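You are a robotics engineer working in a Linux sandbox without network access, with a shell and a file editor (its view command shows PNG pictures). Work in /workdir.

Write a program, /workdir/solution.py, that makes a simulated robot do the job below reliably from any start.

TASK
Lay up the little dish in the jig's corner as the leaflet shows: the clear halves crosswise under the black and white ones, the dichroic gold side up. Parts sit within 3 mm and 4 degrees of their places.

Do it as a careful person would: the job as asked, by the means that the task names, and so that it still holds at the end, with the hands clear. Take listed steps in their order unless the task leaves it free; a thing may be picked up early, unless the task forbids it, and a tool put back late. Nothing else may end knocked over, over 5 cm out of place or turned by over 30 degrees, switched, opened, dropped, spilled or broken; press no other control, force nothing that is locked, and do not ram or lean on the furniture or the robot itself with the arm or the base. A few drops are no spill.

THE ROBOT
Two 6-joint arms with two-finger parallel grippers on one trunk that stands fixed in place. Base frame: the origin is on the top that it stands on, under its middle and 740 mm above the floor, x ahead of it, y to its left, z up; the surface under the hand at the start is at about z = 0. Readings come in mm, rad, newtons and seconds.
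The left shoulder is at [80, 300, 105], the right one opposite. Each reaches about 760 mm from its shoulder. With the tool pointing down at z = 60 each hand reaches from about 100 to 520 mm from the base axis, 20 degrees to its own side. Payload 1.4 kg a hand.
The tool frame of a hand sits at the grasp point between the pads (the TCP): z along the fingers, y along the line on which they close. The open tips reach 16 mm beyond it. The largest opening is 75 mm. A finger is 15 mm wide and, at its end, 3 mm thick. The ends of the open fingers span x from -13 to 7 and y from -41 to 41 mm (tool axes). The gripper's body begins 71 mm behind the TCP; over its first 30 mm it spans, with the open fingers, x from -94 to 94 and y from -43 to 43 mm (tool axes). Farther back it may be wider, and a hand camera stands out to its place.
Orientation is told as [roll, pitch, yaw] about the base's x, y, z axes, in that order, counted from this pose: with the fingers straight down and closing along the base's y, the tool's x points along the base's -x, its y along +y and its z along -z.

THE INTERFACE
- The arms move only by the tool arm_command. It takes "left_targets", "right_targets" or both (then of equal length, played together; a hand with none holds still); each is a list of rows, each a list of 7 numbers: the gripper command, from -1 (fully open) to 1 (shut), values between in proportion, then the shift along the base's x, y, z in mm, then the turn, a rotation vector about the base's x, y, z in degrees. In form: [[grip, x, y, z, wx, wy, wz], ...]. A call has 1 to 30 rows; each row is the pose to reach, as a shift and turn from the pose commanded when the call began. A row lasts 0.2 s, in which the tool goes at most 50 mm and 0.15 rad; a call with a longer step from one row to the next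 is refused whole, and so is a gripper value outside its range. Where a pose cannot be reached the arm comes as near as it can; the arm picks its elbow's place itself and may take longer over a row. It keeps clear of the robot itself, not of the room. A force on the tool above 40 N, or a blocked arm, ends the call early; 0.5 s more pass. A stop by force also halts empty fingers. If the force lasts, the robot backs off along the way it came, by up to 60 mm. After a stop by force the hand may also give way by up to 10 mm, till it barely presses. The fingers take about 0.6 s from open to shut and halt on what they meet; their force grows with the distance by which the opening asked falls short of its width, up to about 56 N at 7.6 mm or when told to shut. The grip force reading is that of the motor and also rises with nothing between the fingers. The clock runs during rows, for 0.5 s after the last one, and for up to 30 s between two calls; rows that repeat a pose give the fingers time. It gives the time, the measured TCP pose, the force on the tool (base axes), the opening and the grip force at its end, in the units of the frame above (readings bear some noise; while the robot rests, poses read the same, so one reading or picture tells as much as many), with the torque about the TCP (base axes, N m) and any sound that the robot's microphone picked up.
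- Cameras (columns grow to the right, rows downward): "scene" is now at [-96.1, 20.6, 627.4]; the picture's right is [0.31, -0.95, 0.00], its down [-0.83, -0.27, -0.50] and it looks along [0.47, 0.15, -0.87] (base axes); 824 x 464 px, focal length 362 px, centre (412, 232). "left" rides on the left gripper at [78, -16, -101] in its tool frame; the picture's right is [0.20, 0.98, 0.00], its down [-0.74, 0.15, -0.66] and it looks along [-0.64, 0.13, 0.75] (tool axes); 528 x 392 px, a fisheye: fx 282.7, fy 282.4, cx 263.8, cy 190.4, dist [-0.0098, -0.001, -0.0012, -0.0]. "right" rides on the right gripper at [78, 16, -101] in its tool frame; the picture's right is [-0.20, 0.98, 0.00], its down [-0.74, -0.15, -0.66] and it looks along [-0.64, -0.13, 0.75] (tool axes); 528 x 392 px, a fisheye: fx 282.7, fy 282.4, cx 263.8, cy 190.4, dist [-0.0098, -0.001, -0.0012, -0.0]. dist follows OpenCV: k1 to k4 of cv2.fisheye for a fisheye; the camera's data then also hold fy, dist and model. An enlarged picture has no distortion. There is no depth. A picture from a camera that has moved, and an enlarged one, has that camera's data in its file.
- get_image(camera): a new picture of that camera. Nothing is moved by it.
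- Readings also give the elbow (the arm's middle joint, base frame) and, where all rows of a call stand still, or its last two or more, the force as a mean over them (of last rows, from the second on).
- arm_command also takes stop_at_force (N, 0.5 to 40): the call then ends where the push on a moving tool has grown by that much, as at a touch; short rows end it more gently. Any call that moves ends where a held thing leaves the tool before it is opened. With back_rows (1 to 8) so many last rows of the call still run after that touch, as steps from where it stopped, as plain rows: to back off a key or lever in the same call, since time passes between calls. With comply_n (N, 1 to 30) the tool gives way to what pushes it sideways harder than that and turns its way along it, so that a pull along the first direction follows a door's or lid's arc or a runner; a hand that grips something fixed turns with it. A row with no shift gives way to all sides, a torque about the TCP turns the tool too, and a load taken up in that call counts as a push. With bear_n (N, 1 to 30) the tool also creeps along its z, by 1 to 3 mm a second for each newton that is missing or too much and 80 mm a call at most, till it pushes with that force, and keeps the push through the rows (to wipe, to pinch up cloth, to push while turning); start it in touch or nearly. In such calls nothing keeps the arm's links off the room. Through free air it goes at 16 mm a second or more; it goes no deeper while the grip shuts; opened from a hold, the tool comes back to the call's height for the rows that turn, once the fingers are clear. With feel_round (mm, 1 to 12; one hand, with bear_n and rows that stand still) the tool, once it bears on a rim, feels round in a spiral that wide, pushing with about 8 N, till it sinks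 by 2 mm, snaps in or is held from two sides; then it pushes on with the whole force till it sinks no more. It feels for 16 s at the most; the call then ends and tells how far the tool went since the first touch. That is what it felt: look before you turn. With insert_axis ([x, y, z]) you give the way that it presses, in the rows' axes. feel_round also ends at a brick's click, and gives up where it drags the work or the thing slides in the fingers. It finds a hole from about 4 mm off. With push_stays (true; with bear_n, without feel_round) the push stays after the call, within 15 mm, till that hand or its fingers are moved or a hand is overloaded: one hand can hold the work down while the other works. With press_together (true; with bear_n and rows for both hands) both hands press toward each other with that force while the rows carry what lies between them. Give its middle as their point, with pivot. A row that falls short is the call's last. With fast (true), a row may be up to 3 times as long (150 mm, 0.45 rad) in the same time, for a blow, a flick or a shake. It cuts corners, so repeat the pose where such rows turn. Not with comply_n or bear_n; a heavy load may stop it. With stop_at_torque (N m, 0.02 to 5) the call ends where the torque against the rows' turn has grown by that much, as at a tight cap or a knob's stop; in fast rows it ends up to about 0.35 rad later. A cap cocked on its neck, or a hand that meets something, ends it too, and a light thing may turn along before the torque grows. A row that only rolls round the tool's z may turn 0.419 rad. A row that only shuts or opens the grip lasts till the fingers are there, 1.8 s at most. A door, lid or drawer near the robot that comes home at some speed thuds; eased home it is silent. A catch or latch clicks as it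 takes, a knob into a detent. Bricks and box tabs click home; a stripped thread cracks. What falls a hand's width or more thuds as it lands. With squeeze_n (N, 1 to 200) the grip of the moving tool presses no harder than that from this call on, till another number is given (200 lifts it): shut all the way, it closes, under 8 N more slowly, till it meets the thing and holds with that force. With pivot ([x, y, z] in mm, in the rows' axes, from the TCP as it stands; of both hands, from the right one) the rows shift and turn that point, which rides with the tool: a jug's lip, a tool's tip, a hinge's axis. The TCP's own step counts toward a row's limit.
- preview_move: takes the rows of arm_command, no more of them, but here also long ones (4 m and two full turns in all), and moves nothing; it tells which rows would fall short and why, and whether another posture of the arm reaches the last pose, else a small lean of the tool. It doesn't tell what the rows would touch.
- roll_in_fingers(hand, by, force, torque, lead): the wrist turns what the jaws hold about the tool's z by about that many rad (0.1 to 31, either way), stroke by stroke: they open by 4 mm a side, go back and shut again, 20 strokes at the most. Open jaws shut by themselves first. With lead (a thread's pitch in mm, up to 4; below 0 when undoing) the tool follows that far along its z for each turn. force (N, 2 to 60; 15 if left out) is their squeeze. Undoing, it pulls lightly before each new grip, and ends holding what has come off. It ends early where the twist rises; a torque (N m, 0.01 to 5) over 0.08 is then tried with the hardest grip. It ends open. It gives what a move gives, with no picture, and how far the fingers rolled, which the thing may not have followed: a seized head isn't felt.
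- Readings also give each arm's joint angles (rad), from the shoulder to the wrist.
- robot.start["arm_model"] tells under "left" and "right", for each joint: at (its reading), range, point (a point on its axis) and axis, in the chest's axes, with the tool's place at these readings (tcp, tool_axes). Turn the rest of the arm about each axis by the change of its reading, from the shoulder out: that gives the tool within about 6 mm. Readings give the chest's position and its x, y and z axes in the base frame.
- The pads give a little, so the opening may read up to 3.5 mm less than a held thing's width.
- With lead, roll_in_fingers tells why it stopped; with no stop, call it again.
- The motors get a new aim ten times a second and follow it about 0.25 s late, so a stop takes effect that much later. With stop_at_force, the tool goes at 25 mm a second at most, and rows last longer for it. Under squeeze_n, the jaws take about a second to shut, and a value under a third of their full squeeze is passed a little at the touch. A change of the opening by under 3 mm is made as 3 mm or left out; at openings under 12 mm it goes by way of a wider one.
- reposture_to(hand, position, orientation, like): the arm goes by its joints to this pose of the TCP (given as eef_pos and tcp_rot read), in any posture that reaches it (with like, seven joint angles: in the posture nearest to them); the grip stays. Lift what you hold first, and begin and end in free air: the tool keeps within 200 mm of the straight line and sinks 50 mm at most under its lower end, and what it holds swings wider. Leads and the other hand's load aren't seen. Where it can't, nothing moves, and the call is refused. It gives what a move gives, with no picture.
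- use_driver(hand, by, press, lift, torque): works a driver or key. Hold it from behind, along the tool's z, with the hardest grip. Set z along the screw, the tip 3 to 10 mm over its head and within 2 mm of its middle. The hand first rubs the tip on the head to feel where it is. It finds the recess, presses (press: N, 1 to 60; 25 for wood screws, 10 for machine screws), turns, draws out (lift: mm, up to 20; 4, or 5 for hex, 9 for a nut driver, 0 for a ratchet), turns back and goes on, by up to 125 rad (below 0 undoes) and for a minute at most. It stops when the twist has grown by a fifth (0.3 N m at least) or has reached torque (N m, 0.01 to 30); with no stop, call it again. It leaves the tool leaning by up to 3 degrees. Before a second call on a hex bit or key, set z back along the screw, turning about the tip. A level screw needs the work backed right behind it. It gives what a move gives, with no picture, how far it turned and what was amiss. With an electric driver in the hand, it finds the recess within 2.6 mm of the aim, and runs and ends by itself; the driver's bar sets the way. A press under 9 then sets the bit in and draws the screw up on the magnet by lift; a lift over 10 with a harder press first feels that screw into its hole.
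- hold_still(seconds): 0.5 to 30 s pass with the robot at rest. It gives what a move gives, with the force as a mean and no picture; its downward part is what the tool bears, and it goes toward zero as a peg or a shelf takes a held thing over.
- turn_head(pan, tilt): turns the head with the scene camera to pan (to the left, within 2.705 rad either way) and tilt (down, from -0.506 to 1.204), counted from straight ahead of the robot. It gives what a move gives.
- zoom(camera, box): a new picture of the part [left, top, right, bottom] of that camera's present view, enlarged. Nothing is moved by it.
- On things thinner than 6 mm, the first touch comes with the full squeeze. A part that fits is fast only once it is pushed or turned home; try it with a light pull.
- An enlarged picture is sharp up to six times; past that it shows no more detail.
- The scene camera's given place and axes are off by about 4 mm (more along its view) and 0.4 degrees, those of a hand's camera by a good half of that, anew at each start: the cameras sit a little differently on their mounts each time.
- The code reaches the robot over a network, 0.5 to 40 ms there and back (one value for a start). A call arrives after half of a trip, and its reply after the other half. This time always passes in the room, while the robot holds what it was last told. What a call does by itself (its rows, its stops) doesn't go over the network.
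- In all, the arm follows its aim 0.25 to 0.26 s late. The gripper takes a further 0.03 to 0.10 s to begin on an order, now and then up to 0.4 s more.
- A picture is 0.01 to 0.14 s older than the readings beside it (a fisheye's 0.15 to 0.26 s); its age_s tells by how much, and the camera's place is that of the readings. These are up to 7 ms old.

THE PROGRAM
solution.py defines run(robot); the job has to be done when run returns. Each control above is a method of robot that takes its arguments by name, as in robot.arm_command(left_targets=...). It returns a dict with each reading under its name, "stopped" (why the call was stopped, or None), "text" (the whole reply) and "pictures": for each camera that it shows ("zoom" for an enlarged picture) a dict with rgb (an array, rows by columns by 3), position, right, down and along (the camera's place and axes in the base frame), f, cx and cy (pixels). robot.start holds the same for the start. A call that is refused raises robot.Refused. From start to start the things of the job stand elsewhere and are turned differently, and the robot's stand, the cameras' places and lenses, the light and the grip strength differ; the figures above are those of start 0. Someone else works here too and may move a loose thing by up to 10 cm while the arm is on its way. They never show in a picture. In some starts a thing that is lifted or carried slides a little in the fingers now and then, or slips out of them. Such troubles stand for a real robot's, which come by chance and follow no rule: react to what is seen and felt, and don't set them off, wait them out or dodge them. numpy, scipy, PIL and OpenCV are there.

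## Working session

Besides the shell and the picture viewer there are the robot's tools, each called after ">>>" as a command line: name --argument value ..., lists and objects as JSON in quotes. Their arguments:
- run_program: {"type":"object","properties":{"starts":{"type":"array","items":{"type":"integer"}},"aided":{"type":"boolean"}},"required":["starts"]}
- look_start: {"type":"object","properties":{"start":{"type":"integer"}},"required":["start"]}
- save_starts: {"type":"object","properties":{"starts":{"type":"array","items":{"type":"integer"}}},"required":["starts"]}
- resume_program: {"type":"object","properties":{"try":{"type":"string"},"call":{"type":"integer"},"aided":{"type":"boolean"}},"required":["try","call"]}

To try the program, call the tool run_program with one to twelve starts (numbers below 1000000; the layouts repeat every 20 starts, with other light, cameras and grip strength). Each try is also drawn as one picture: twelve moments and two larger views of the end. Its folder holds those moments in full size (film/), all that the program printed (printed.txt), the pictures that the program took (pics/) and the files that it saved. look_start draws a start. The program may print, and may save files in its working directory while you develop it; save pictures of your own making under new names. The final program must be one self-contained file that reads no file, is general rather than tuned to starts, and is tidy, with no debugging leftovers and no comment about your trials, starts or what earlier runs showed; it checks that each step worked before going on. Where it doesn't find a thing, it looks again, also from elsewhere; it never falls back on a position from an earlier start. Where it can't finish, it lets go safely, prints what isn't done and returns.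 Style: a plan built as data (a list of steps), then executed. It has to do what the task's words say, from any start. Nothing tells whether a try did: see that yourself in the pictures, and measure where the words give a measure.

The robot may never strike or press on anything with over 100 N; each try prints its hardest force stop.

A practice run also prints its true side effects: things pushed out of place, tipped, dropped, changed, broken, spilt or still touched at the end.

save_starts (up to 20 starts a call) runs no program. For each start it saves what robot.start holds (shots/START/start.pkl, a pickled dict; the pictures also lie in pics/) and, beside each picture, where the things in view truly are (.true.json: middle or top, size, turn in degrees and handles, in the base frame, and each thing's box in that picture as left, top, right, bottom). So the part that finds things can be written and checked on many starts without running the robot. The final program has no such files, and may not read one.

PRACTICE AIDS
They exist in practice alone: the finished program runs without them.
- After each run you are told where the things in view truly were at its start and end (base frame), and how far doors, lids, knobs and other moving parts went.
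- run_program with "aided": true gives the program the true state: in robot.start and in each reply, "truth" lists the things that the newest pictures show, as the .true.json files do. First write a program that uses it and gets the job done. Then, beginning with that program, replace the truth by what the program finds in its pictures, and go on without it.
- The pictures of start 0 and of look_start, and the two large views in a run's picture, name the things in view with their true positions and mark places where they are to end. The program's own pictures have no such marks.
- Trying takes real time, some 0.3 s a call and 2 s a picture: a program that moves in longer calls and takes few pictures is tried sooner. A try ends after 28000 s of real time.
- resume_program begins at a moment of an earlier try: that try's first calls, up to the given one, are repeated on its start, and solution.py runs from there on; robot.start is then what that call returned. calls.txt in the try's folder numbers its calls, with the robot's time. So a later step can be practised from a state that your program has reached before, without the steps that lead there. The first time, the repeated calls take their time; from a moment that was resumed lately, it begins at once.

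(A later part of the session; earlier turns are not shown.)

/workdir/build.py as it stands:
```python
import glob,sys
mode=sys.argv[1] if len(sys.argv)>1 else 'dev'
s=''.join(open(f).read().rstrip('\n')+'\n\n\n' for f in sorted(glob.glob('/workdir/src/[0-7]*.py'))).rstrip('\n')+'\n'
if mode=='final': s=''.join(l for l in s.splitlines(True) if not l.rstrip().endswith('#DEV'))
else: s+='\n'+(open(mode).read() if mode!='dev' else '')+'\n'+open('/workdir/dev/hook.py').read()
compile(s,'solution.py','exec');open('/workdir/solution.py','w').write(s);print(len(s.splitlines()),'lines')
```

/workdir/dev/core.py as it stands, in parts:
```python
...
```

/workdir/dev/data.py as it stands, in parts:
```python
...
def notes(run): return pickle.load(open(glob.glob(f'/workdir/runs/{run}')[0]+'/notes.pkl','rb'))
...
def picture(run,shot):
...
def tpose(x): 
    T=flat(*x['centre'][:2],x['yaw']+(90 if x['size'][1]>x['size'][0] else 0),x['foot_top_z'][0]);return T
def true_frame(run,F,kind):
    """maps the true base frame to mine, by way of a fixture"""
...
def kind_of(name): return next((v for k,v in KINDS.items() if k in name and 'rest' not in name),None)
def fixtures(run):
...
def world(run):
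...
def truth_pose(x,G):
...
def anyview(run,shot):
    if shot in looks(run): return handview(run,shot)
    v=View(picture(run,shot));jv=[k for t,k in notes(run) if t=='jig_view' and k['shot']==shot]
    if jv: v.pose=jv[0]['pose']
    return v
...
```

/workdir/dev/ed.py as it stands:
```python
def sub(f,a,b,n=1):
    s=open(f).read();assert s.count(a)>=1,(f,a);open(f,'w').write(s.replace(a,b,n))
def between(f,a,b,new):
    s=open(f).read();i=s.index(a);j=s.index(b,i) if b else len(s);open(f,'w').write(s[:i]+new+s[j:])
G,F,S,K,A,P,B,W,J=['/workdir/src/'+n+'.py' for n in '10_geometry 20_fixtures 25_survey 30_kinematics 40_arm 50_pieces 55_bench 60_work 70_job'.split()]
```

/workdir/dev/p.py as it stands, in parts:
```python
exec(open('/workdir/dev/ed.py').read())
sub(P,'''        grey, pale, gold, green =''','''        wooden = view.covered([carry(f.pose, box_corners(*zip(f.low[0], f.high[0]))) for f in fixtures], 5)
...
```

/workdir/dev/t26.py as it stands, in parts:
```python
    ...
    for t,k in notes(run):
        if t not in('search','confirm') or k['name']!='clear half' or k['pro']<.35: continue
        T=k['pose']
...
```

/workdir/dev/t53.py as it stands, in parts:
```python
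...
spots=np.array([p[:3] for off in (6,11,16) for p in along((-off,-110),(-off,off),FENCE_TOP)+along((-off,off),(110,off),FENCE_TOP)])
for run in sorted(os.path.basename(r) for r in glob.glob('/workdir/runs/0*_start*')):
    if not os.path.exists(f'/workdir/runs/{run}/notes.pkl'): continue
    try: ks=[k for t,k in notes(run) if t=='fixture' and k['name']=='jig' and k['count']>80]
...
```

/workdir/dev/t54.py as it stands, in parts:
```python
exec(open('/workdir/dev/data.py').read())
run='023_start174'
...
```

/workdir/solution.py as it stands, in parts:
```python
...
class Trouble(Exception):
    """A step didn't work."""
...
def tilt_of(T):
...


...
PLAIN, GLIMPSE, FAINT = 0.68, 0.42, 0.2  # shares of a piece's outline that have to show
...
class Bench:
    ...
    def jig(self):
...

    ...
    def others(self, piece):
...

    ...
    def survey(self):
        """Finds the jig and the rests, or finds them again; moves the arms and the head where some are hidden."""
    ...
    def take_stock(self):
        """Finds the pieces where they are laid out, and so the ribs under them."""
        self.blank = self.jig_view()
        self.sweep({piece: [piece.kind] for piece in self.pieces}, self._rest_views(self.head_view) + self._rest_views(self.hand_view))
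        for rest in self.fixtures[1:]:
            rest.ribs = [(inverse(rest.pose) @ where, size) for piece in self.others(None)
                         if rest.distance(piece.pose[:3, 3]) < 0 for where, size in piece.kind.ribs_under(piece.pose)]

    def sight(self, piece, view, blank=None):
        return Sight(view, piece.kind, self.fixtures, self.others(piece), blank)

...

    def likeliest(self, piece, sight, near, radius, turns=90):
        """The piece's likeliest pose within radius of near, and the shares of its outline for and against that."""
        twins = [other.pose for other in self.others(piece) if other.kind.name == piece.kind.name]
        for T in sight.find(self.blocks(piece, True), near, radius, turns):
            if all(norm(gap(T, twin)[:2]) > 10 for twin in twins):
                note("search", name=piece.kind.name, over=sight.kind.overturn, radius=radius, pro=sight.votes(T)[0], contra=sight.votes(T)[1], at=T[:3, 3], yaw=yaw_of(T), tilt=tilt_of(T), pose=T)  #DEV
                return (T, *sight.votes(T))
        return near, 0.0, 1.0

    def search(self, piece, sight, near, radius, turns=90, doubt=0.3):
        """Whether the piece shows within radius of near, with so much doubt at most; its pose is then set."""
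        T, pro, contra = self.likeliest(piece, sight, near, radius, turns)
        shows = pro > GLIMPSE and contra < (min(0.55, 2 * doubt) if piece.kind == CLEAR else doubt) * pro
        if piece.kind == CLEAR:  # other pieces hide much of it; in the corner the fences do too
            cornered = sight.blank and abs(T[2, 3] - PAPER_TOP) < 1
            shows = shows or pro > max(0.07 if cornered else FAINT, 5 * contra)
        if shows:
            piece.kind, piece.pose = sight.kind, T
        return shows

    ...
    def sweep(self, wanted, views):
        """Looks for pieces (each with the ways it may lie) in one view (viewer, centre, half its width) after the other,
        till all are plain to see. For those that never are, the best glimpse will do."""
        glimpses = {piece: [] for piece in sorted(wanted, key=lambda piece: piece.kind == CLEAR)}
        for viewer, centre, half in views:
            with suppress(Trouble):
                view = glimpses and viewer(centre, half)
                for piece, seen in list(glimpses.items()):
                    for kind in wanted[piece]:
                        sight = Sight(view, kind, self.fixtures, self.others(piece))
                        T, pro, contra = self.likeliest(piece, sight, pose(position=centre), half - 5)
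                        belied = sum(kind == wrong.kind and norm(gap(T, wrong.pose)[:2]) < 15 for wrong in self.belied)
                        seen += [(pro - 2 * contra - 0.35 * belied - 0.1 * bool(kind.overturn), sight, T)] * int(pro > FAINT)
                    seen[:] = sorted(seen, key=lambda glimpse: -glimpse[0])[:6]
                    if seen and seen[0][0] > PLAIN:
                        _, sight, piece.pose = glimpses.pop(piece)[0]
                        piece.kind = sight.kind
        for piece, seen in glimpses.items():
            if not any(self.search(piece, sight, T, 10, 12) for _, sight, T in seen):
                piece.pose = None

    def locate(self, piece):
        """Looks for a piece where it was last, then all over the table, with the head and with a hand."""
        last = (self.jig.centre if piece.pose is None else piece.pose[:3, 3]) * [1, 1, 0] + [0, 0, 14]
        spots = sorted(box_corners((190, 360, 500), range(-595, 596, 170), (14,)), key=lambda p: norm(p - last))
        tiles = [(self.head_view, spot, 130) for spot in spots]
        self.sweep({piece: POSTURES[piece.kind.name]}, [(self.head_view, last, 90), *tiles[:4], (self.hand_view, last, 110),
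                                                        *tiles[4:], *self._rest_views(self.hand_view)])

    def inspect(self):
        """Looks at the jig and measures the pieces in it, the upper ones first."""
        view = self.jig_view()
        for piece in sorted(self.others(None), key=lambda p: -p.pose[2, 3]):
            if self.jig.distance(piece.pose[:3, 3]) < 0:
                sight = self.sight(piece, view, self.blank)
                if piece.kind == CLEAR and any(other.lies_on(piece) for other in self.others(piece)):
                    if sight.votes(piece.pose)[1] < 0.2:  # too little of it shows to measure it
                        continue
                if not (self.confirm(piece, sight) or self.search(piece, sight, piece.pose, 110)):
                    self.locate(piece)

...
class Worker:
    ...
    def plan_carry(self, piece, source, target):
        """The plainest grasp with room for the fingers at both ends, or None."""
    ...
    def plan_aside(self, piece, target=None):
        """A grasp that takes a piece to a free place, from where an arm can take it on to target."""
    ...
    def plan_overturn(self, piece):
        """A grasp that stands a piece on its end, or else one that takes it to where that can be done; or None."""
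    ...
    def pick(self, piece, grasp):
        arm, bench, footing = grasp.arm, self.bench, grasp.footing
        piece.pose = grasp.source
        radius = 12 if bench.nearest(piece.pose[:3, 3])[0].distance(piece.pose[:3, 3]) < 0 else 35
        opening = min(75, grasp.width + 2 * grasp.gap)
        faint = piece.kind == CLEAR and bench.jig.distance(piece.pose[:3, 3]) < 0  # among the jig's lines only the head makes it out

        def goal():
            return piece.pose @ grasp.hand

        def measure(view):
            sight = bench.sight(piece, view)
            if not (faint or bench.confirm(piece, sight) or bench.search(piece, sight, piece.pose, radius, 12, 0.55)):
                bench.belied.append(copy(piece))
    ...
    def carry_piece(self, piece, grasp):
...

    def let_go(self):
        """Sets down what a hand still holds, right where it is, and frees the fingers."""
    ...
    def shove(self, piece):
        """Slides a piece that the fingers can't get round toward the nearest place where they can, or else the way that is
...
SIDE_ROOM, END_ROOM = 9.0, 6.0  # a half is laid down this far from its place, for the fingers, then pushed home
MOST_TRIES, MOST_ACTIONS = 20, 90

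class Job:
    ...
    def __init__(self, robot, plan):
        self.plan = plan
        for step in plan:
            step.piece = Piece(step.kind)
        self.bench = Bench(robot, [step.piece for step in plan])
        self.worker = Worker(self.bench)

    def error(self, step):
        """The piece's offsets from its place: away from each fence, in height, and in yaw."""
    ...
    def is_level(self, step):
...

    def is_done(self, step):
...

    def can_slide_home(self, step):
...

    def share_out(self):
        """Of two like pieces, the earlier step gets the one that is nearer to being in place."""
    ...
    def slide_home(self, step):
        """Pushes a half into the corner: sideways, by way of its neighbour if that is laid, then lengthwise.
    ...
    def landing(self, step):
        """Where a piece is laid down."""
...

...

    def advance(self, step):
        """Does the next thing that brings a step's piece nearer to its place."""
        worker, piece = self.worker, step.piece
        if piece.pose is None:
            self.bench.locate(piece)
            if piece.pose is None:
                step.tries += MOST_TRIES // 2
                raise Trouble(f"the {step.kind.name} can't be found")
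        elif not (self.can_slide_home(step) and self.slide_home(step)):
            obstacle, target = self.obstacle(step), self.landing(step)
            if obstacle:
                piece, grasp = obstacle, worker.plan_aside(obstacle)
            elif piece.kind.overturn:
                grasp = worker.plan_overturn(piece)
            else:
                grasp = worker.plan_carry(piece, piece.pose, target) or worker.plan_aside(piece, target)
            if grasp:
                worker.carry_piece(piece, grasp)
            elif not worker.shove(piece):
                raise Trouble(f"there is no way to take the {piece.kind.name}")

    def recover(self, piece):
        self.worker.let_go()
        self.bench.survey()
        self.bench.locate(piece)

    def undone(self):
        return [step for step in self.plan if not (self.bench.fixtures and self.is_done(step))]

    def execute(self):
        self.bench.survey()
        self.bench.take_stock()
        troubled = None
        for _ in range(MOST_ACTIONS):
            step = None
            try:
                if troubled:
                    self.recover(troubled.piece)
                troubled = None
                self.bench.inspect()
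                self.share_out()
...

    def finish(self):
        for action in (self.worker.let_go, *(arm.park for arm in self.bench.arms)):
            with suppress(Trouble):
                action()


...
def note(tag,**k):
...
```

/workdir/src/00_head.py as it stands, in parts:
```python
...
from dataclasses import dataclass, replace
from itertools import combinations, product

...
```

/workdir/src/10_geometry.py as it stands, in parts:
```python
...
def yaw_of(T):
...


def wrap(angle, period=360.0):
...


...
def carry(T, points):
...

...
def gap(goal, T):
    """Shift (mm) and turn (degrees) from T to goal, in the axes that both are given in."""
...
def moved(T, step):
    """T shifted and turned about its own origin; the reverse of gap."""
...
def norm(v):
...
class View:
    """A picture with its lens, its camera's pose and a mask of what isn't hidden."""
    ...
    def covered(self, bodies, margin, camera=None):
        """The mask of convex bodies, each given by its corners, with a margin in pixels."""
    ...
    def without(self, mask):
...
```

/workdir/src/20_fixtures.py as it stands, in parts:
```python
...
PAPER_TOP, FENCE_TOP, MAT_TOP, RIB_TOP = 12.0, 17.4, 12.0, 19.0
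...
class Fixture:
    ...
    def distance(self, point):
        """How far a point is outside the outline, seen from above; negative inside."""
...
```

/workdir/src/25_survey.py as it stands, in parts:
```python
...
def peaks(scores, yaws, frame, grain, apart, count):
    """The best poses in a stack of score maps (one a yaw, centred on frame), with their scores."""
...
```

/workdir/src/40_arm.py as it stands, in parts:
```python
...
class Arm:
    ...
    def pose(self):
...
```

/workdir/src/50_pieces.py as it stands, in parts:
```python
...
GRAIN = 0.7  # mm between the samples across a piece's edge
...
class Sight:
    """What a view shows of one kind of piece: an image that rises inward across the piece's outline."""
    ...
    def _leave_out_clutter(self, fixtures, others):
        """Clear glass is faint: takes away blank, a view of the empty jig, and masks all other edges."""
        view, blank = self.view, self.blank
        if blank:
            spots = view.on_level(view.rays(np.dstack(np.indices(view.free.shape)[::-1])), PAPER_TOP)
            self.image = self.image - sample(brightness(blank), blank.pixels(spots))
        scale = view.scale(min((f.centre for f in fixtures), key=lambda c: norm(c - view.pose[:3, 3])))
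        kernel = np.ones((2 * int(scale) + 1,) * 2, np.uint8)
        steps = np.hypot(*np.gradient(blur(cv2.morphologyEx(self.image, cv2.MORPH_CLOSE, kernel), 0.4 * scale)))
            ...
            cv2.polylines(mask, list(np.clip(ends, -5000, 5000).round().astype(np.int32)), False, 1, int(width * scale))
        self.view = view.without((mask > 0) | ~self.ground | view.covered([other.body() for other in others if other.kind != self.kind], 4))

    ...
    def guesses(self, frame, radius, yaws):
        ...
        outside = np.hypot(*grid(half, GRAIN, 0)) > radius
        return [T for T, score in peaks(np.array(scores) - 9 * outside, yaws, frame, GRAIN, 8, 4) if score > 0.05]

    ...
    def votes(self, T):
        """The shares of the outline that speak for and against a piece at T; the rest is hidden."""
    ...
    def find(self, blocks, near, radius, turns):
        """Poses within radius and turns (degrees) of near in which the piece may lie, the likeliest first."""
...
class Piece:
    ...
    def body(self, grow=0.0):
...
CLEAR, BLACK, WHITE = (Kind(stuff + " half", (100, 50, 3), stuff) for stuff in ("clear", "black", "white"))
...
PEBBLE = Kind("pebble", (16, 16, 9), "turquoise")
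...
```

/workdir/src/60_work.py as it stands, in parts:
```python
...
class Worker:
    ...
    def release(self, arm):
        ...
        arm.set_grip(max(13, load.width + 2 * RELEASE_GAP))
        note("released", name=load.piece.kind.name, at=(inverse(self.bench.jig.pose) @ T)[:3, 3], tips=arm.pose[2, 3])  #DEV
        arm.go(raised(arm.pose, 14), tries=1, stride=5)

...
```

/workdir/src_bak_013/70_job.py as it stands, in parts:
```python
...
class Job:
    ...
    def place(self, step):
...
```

View /workdir/dev/a.png

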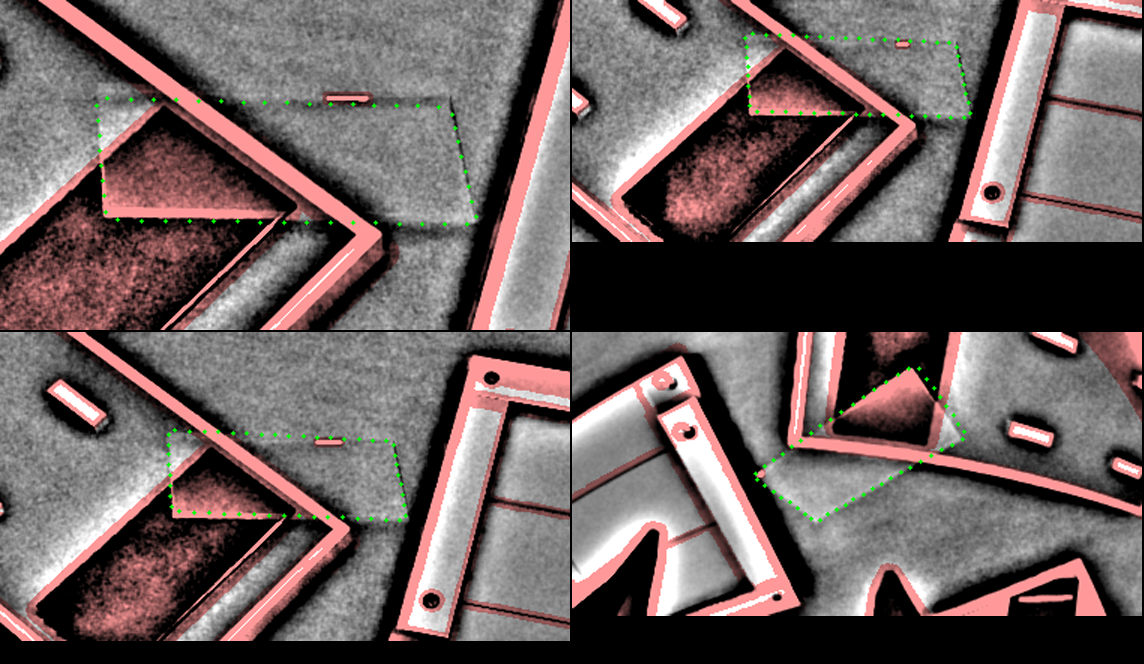

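```bash
cd /workdir && cat > dev/falls.py <<'E'
exec(open('/workdir/dev/data.py').read())
def headview(run,shot):
    v=anyview(run,shot)
    if v.fisheye is None and not [1 for t,k in notes(run) if t=='jig_view' and k['shot']==shot]:
        k=[k for t,k in notes(run) if t=='jig_view' and k['shot']<shot][-1];raw=View(picture(run,k['shot'])).pose
        v.pose=moved(v.pose,gap(k['pose'],raw))
    return v
def cases(word='clear half'):
    for run in sorted(os.path.basename(r) for r in glob.glob('/workdir/runs/0*_start*')):
        if int(run[:3])<17 or run=='023_start166' or not os.path.exists(f'/workdir/runs/{run}/notes.pkl'): continue
        N=notes(run)
        for i,(t,k) in enumerate(N):
            if t=='TROUBLE' and word in k['why'] and 'slipped' in k['why']:
                shots=[];rel=None
                for t2,k2 in N[i+1:]:
                    if t2=='released' and rel is None: rel=k2['at']
                    if t2 in('state','TROUBLE'): break
                    if t2=='search' and word in k2['name'] and k2['radius']>=85 and k2['shot'] not in [s for s,_ in shots]: shots.append((k2['shot'],k2['radius']))
                if shots and rel is not None: yield run,k['call'],shots,rel
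def scene(run,shot,name):
    """believed others (last measured poses) and the true things of that name"""
    F=world(run);G=true_frame(run,F[0].pose,'jig');N=notes(run)
    th=[k['things'] for t,k in N if t=='truth' and k['shot']<=shot]
    mine=[x for x in (th[-1] if th else []) if name in x['name']]
    seen={}
    for things in th:
        by={}
        for x in things:
            kd=kind_of(x['name'])
            if kd: by.setdefault(kd,[]).append(x)
        for kd,xs in by.items():
            if kd in(CLEAR,PEBBLE) and len(xs)==1 and len(seen.get(kd,[]))==2:
                j=np.argmin([norm(np.subtract(o['centre'],xs[0]['centre'])) for o in seen[kd]]);seen[kd][j]=xs[0]
            else: seen[kd]=xs
    def mine_frame(x):
        f=min(F,key=lambda f:f.distance(np.array(x['centre'])));return truth_pose(x,true_frame(run,f.pose,f.name))
    return F,[(Piece(kd,mine_frame(x)),x) for kd,xs in seen.items() for x in xs]
E
cat > dev/t55.py <<'E'
exec(open('/workdir/dev/falls.py').read())
from multiprocessing import Pool
def one(c):
    run,call,shots,rel=c;out=[]
    shot,radius=shots[0]
    F,things=scene(run,shot,'clear');last=carry(F[0].pose,rel)*[1,1,0]+[0,0,14]
    cl=[(p,x) for p,x in things if p.kind==CLEAR]
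    moved_=[(p,x) for p,x in cl if not(x['tilt']==0 and x['foot_top_z'][0]==19) and not(abs(x['centre'][0]-F[0].pose[0,3]+25)<5 and x['foot_top_z'][0]==12 and abs(x['centre'][1]-F[0].pose[1,3]+50)<5)] or cl
    if not moved_: return f'{run} {call} no truth'
    me,x=min(moved_,key=lambda c:norm(c[0].pose[:2,3]-last[:2]));others=[p for p,_ in things if p is not me]
    blocks=[b for f in F for b in f.blocks()]+[o.block for o in others]
    t0=time.time();v=headview(run,shot);s=Sight(v,CLEAR,F,others);res=[]
    for T in s.find(blocks,pose(position=last),85,90):
        if any(o.kind==CLEAR and norm(gap(T,o.pose)[:2])<10 for o in others): continue
        pro,con=s.votes(T);ok=norm(gap(T,me.pose)[:2])<9 and abs(wrap(yaw_of(T)-yaw_of(me.pose),180))<8
        res.append((ok,pro,con))
    good=[(round(float(p),2),round(float(c),2)) for ok,p,c in res if ok][:1];bad=sorted([(round(float(p),2),round(float(c),2)) for ok,p,c in res if not ok],key=lambda r:2*r[1]-r[0])[:1]
    return f"{run} {call} shot {shot} true {x['centre']} tilt {x['tilt']} off {norm(me.pose[:2,3]-last[:2]):.0f} rank {[r[0] for r in res].index(True) if good else None} good {good} bad {bad} {time.time()-t0:.1f}s"
with Pool(2) as p:
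    for r in p.imap(one,list(cases())): print(r,flush=True)
E
export OMP_NUM_THREADS=1 OPENBLAS_NUM_THREADS=1; time python3 dev/t55.py
```

```text
018_start104 31 shot 19 true [339.0, 164.0, 19.0] tilt 0 off 37 rank 0 good [(0.7, 0.03)] bad [(0.35, 0.31)] 3.1s
018_start104 113 shot 46 true [297.0, 245.0, 17.0] tilt 17 off 33 rank 0 good [(0.58, 0.0)] bad [(0.41, 0.3)] 2.8s
018_start114 87 shot 37 true [272.0, 121.0, 19.0] tilt 0 off 27 rank 0 good [(0.6, 0.01)] bad [(0.35, 0.13)] 2.7s
019_start114 97 shot 41 true [265.0, 103.0, 19.0] tilt 0 off 28 rank 0 good [(0.65, 0.02)] bad [(0.33, 0.25)] 2.0s
019_start138 33 shot 21 true [306.0, 226.0, 24.0] tilt 0 off 28 rank 0 good [(0.3, 0.01)] bad [(0.35, 0.28)] 2.7s
019_start29 105 shot 45 true [253.0, 304.0, 18.0] tilt 14 off 30 rank 0 good [(0.8, 0.01)] bad [(0.48, 0.23)] 2.5s
022_start140 84 shot 38 true [365.0, 200.0, 14.0] tilt 0 off 363 rank None good [] bad [(0.1, 0.06)] 2.6s
023_start160 45 shot 25 true [346.0, 284.0, 16.0] tilt 15 off 64 rank 0 good [(0.6, 0.02)] bad [(0.3, 0.09)] 2.7s
023_start163 249 shot 80 true [356.0, 243.0, 18.0] tilt 5 off 48 rank 0 good [(0.76, 0.01)] bad [(0.37, 0.29)] 2.6s
023_start167 97 shot 44 true [277.0, -108.0, 14.0] tilt 15 off 62 rank 0 good [(0.54, 0.01)] bad [(0.39, 0.22)] 2.7s
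023_start174 93 shot 40 true [279.0, 185.0, 20.0] tilt 20 off 39 rank None good [] bad [(0.39, 0.3)] 2.8s
023_start177 168 shot 63 true [365.0, 150.0, 14.0] tilt 0 off 64 rank 0 good [(0.4, 0.02)] bad [(0.32, 0.0)] 2.4s
real	0m35.213s
user	0m49.988s
sys	0m1.630s
```

```bash
cd /workdir && cat > /tmp/e.py <<'E'
exec(open('/workdir/dev/ed.py').read())
sub(P,'''        return [T for T, score in peaks(np.array(scores) - 9 * outside, yaws, frame, GRAIN, 8, 4) if score > 0.05]''',
'''        apart, count = (14, 8) if self.kind == CLEAR and radius > 50 else (8, 4)  # shadows pass for its sides
        return [T for T, score in peaks(np.array(scores) - 9 * outside, yaws, frame, GRAIN, apart, count) if score > 0.05]''')
sub(P,'''        scale = view.scale(min((f.centre''','''        lighter = view.covered([other.body(-3)[1::2] for other in others if other.kind == BLACK and other.pose[2, 3] > FENCE_TOP], 0)
        self.image = self.image * np.where(lighter, 0.3, 1).astype(np.float32)  # on black glass it shows far more strongly
        scale = view.scale(min((f.centre''')
sub(P,'''        self.view = view.without((mask > 0) | ~self.ground | view.covered([other.body() for other in others if other.kind != self.kind], 4))''',
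'''        opaque = view.covered([other.body() for other in others if other.kind != self.kind], 4)
        self.view = view.without((mask > 0) | ~self.ground | (opaque & ~lighter))''')
E
python3 /tmp/e.py; grep -n "def box_corners" -A3 src/10_geometry.py; export OMP_NUM_THREADS=1 OPENBLAS_NUM_THREADS=1; time python3 dev/t55.py; python3 dev/t54.py 40 41 43 45 | grep -v "^   .* 0\.[23][0-9]*\]"
```

```text
62:def box_corners(xs, ys, zs):
63-    return np.array([(x, y, z) for x in xs for y in ys for z in zs], float)
64-
65-
018_start104 31 shot 19 true [339.0, 164.0, 19.0] tilt 0 off 37 rank 0 good [(0.7, 0.03)] bad [(0.38, 0.31)] 4.3s
018_start104 113 shot 46 true [297.0, 245.0, 17.0] tilt 17 off 33 rank 0 good [(0.72, 0.0)] bad [(0.43, 0.23)] 3.8s
018_start114 87 shot 37 true [272.0, 121.0, 19.0] tilt 0 off 27 rank 0 good [(0.6, 0.01)] bad [(0.37, 0.13)] 3.2s
019_start114 97 shot 41 true [265.0, 103.0, 19.0] tilt 0 off 28 rank 0 good [(0.65, 0.02)] bad [(0.31, 0.22)] 3.2s
019_start138 33 shot 21 true [306.0, 226.0, 24.0] tilt 0 off 28 rank 0 good [(0.57, 0.01)] bad [(0.31, 0.11)] 3.7s
019_start29 105 shot 45 true [253.0, 304.0, 18.0] tilt 14 off 30 rank 0 good [(0.8, 0.01)] bad [(0.38, 0.25)] 3.5s
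022_start140 84 shot 38 true [365.0, 200.0, 14.0] tilt 0 off 363 rank None good [] bad [(0.1, 0.06)] 2.2s
023_start160 45 shot 25 true [346.0, 284.0, 16.0] tilt 15 off 64 rank 0 good [(0.59, 0.02)] bad [(0.44, 0.27)] 2.6s
023_start163 249 shot 80 true [356.0, 243.0, 18.0] tilt 5 off 48 rank 0 good [(0.76, 0.01)] bad [(0.37, 0.31)] 3.3s
023_start167 97 shot 44 true [277.0, -108.0, 14.0] tilt 15 off 62 rank 0 good [(0.54, 0.01)] bad [(0.37, 0.21)] 3.6s
023_start174 93 shot 40 true [279.0, 185.0, 20.0] tilt 20 off 39 rank 0 good [(0.45, 0.2)] bad [(0.39, 0.3)] 3.6s
023_start177 168 shot 63 true [365.0, 150.0, 14.0] tilt 0 off 64 rank 0 good [(0.4, 0.02)] bad [(0.32, 0.0)] 2.9s
40
   [324.03 162.43  -0.  ] 0 0 [0.39 0.46]
   [299.62 161.3    7.32] 2 8 [0.37 0.4 ]
   [299.66 161.38   7.34] 2 8 [0.37 0.4 ]
   [299.63 161.3    7.34] 2 8 [0.36 0.41]
   [273.54 160.87   9.96] 2 11 [0.35 0.42]
   [241.45 161.07   9.45] -1 13 [0.34 0.4 ]
   [323.26 161.56   5.98] 1 7 [0.34 0.56]
   [272.14 160.89   9.15] 0 25 [0.34 0.45]
   [277.95 185.38  16.02] -90 20 [0.19 0.4 ]
   [275.99 185.37  16.19] -91 21 [0.18 0.47]
 true [274.78 191.51  18.01] -71 21 [0.51 0.1 ]
41
   [324.83 163.12   0.  ] 0 0 [0.3  0.16]
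   [232.25 161.55   8.88] 0 13 [0.33 0.4 ]
   [318.12 157.71   5.97] 0 7 [0.12 0.11]
   [305.24 157.99   6.77] -4 8 [0.11 0.15]
   [263.74 185.63  20.49] -71 21 [0.14 0.4 ]
   [253.55 160.17   9.6 ] -1 26 [0.16 0.41]
 true [277.35 192.12  17.34] -69 19 [0.47 0.14]
43
   [277.86 192.92  16.6 ] -70 18 [0.49 0.13]
   [318.98 161.82   6.39] 2 7 [0.41 0.42]
   [232.89 161.46   8.87] 0 13 [0.32 0.41]
   [265.02 186.83  20.27] -73 22 [0.17 0.42]
 true [277.4  192.35  17.46] -69 19 [0.49 0.13]
45
   [277.79 191.7   16.79] -68 22 [0.62 0.02]
   [278.47 191.26  16.47] -70 19 [0.52 0.1 ]
   [304.87  90.56  16.7 ] -89 2 [0.3  0.14]
   [304.88  90.57  16.7 ] -89 2 [0.29 0.15]
   [223.41 163.46   8.53] 2 12 [0.29 0.1 ]
   [223.6  163.45   8.7 ] 2 12 [0.29 0.1 ]
   [276.28 189.84  17.66] -80 20 [0.17 0.45]
   [272.59 202.03  20.38] -84 25 [0.04 0.67]
 true [277.85 191.44  16.78] -68 21 [0.64 0.01]
real	0m37.921s
user	0m57.359s
sys	0m1.885s
```

View /workdir/dev/a.png

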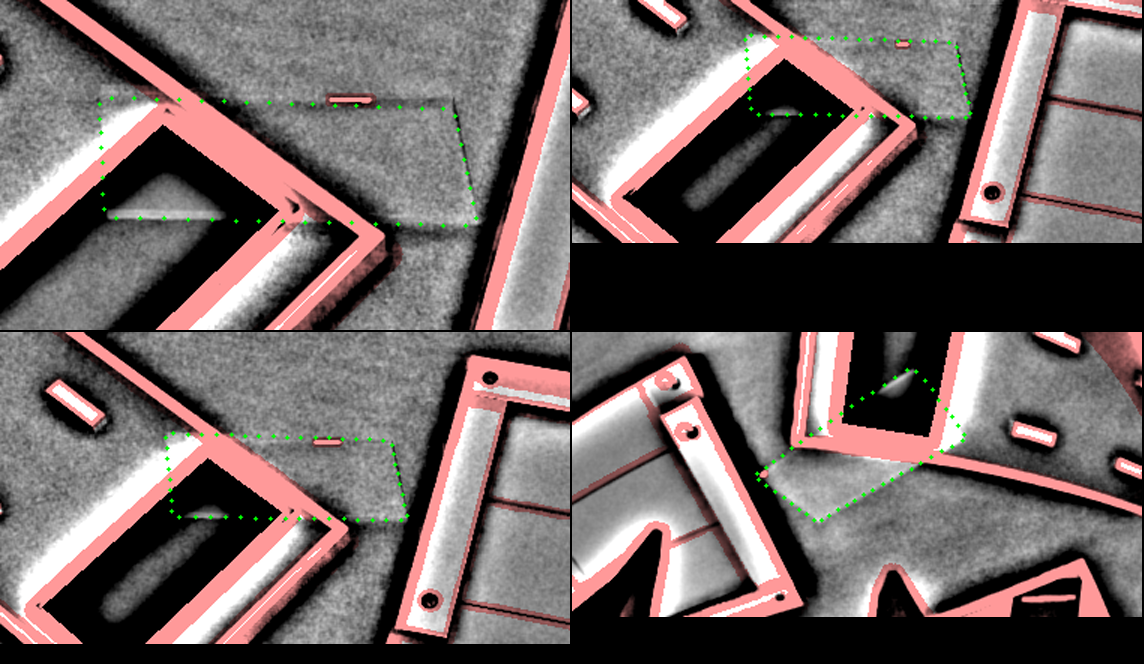

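```bash
cd /workdir && cat src/00_head.py && cat > /tmp/e.py <<'E'
exec(open('/workdir/dev/ed.py').read())
between(B,'''    def likeliest(''','''        shows = pro > GLIMPSE''','''    def candidates(self, piece, sight, near, radius, turns=90):
        """The piece's poses within radius of near, the likeliest first, each with the shares of its outline for and against it."""
        taken = [other.pose for other in self.others(piece) if other.kind.name == piece.kind.name]
        for T in sight.find(self.blocks(piece, True), near, radius, turns):
            if all(norm(gap(T, other)[:2]) > 10 for other in taken):
                note("search", name=piece.kind.name, over=sight.kind.overturn, radius=radius, pro=sight.votes(T)[0], contra=sight.votes(T)[1], at=T[:3, 3], yaw=yaw_of(T), tilt=tilt_of(T), pose=T)  #DEV
                taken.append(T)
                yield T, *sight.votes(T)

    def search(self, piece, sight, near, radius, turns=90, doubt=0.3):
        """Whether the piece shows within radius of near, with so much doubt at most; its pose is then set."""
        T, pro, contra = next(self.candidates(piece, sight, near, radius, turns), (near, 0.0, 1.0))
''')
between(B,'''                    for kind in wanted[piece]:''','''    def locate(''','''                    for kind in wanted[piece]:
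                        sight = Sight(view, kind, self.fixtures, self.others(piece))
                        for T, pro, contra in islice(self.candidates(piece, sight, pose(position=centre), half - 5), 3):
                            belied = sum(kind == wrong.kind and norm(gap(T, wrong.pose)[:2]) < 15 for wrong in self.belied)
                            if pro > FAINT:
                                seen.append((pro - 2 * contra - 0.35 * belied - 0.1 * bool(kind.overturn), view, kind, T))
                    seen[:] = sorted(seen, key=lambda glimpse: -glimpse[0])[:10]
                    if seen and seen[0][0] > PLAIN:
                        piece.kind, piece.pose = glimpses.pop(piece)[0][2:]
        for piece, seen in glimpses.items():
            if not any(self.search(piece, Sight(view, kind, self.fixtures, self.others(piece)), T, 10, 12) for _, view, kind, T in seen):
                piece.pose = None

''')
sub(B,'''        for rest in self.fixtures[1:]:
            rest.ribs''','''        for piece in self.pieces:
            if piece.pose is None:
                self.locate(piece)
        for rest in self.fixtures[1:]:
            rest.ribs''')
sub(B,'''    def sight(self, piece, view, blank=None):''','''    def in_jig(self, piece):
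        return piece.pose is not None and self.jig.distance(piece.pose[:3, 3]) < 0

    def sight(self, piece, view, blank=None):''')
sub(B,'''            if self.jig.distance(piece.pose[:3, 3]) < 0:
                sight''','''            if self.in_jig(piece):
                sight''')
sub(W,'''faint = piece.kind == CLEAR and bench.jig.distance(piece.pose[:3, 3]) < 0''','''faint = piece.kind == CLEAR and bench.in_jig(piece)''')
sub('/workdir/src/00_head.py','combinations, product','combinations, islice, product')
sub(J,'MOST_TRIES, MOST_ACTIONS = 20, 90','MOST_TRIES, MOST_SETBACKS, MOST_ACTIONS = 20, 7, 90  # for a step, in a row, in all')
sub(J,'''        self.worker = Worker(self.bench)
''','''        self.worker = Worker(self.bench)
        self.handled = None  # the piece that an action under way concerns
''')
sub(J,'''        worker, piece = self.worker, step.piece
''','''        worker, piece = self.worker, step.piece
        self.handled = piece.pose is not None and piece
''') if 0 else None
between(J,'''    def advance(''','''    def finish(''','''    def advance(self, step):
        """Does the next thing that brings a step's piece nearer to its place."""
        worker, piece = self.worker, step.piece
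        if piece.pose is None:
            self.bench.locate(piece)
            if piece.pose is None:
                step.tries += MOST_TRIES // 3
                raise Trouble(f"the {step.kind.name} can't be found")
        elif not (self.can_slide_home(step) and self.slide_home(step)):
            obstacle, target = self.obstacle(step), self.landing(step)
            self.handled = piece = obstacle or piece
            if obstacle:
                grasp = worker.plan_aside(piece)
            elif piece.kind.overturn:
                grasp = worker.plan_overturn(piece)
            else:
                grasp = worker.plan_carry(piece, piece.pose, target) or worker.plan_aside(piece, target)
            if grasp:
                worker.carry_piece(piece, grasp)
            elif not worker.shove(piece):
                raise Trouble(f"there is no way to take the {piece.kind.name}")
            self.handled = None

    def recover(self):
        """Frees the hands and looks for the fixtures and the piece last handled; what is in the jig is left to inspect."""
        self.worker.let_go()
        self.bench.survey()
        if self.handled and not self.bench.in_jig(self.handled):
            self.bench.locate(self.handled)
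        self.handled = None

    def undone(self):
        return [step for step in self.plan if not (self.bench.fixtures and self.is_done(step))]

    def execute(self):
        self.bench.survey()
        self.bench.take_stock()
        setbacks = 0
        for _ in range(MOST_ACTIONS):
            try:
                if setbacks:
                    self.recover()
                self.bench.inspect()
                self.share_out()
                step = next(iter(self.undone()), None)
                note("state", errors=[(s.kind.name[:3], *np.round(self.error(s)[0], 1).tolist(), round(float(self.error(s)[2]), 1)) for s in self.plan if s.piece.pose is not None and norm(self.error(s)[0]) < 40])  #DEV
                if step is None or step.tries >= MOST_TRIES:
                    return
                step.tries += 1
                step.corrections += self.is_level(step) and norm(self.error(step)[0]) < 15
                self.advance(step)
                setbacks = 0
            except Trouble as trouble:
                note("TROUBLE", why=str(trouble))  #DEV
                setbacks += 1
                if setbacks == MOST_SETBACKS:
                    raise
                print(f"Starting over with this step: {trouble}.")

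''')
E
python3 /tmp/e.py; cat dev/x6.py; python3 build.py dev/x6.py; python3 -c "import ast;ast.parse(open('solution.py').read())"; cat dev/t52.py; cat dev/res.py
```

```text
"""Lays up the little glass dish in the jig's corner.

The head camera finds the jig and the two rests. The arms' readings are only rough, so near the work each
hand matches the jig's or a rest's edges in its own camera and steers its fingertips by that.
"""
from contextlib import suppress
from copy import copy
from dataclasses import dataclass, replace
from itertools import combinations, product

import cv2
import numpy as np
from scipy.spatial.transform import Rotation


# practice only: lets go of pieces in mid-carry to exercise the recovery
CHANCE={True:.3,False:.55};RNG=[None];DONE=set()
_cmd=Arm._command
def _drop(self,rows,first_grip=None,**o):
    if RNG[0] is None: RNG[0]=np.random.default_rng(int(abs(self.robot.start['left_eef_pos'][0]*1000+self.robot.start['pictures']['scene']['position'][0]*777))+SEED)
    rows=np.array(rows,float)
    if self.load and id(self.load.piece) not in DONE and norm(rows[-1,:2])>100 and len(rows)>7:
        DONE.add(id(self.load.piece))
        if RNG[0].random()<CHANCE[self.load.piece.kind.is_half]:
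            k=int(RNG[0].integers(2,len(rows)-2));op=float(np.clip(1-(self.load.width+14)/37.5,-1,1))
            rr=[[self.grip if i<k else op,*map(float,r)] for i,r in enumerate(rows[:k+3])]
            note('INJECT',name=self.load.piece.kind.name,row=k,of=len(rows))
            self.robot.arm_command(**{self.side+'_targets':rr});rows=np.zeros((4,6))
    return _cmd(self,rows,first_grip,**o)
Arm._command=_drop
SEED=0
_ex=Job.execute
def _execute(self):
    _ex(self)
    for _ in range(3):
        bad=next(iter(self.undone()),None)
        if bad is None or bad.kind.is_half: return
        note('GIVEUP',name=bad.kind.name);print('GAVE UP',bad.kind.name);self.plan.remove(bad)
        self.bench.take_stock=lambda:None;_ex(self)
Job.execute=_execute
1920 lines
"""falls and what came of them"""
exec(open('/workdir/dev/data.py').read())
for d in sorted(glob.glob(f'/workdir/runs/{sys.argv[1]}_*/notes.pkl')):
    run=d.split('/')[-2];N=notes(run);o=[];print('==',run,N[-1][1]['call'],'calls',open(d[:-9]+'printed.txt').read().strip().splitlines()[-1][:150])
    for i,(t,k) in enumerate(N):
        if t=='TROUBLE': o.append(f"\n  {k['call']}{'*' if any(a=='INJECT' for a,_ in N[max(0,i-4):i]) else ''} {k['why'].replace('slipped out of the fingers','FELL').replace('the ','')}:")
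        if t=='grasp' and o and len(o[-1])<150: o[-1]+=f" {'topple ' if 'topple' in k else ''}{k['name'].split()[0]}@{','.join(str(int(v)) for v in k['at'])}"+('' if 'topple' in k or k['to'][2]>11 and 280<k['to'][0]<390 and abs(k['to'][2]-12)+abs(k['to'][2]-18)<6.1 else '>aside')
        if t=='shove' and o: o[-1]+=' shove'
        if t=='GIVEUP': o.append(f"\n  {k['call']} GIVEUP {k['name']}")
    print(''.join(o)[1:])
"""summary of a batch: python3 dev/res.py 012"""
import glob,sys,pickle,os,numpy as np
from collections import Counter
for d in sorted(glob.glob(f'/workdir/runs/{sys.argv[1]}_*')):
    if not os.path.exists(d+'/notes.pkl'): print(d,'no notes',os.listdir(d));continue
    N=pickle.load(open(d+'/notes.pkl','rb'));c=Counter(t for t,k in N)
    print(os.path.basename(d),'calls',N[-1][1]['call'],'pics',N[-1][1]['shot'],'grips',c['gripped'],'pushes',c['pushed'],'|',*[f"{k['call']}:{k['why']};" for t,k in N if t=='TROUBLE'])
```

```bash
cd /workdir && python3 build.py
```

```text
1895 lines
```

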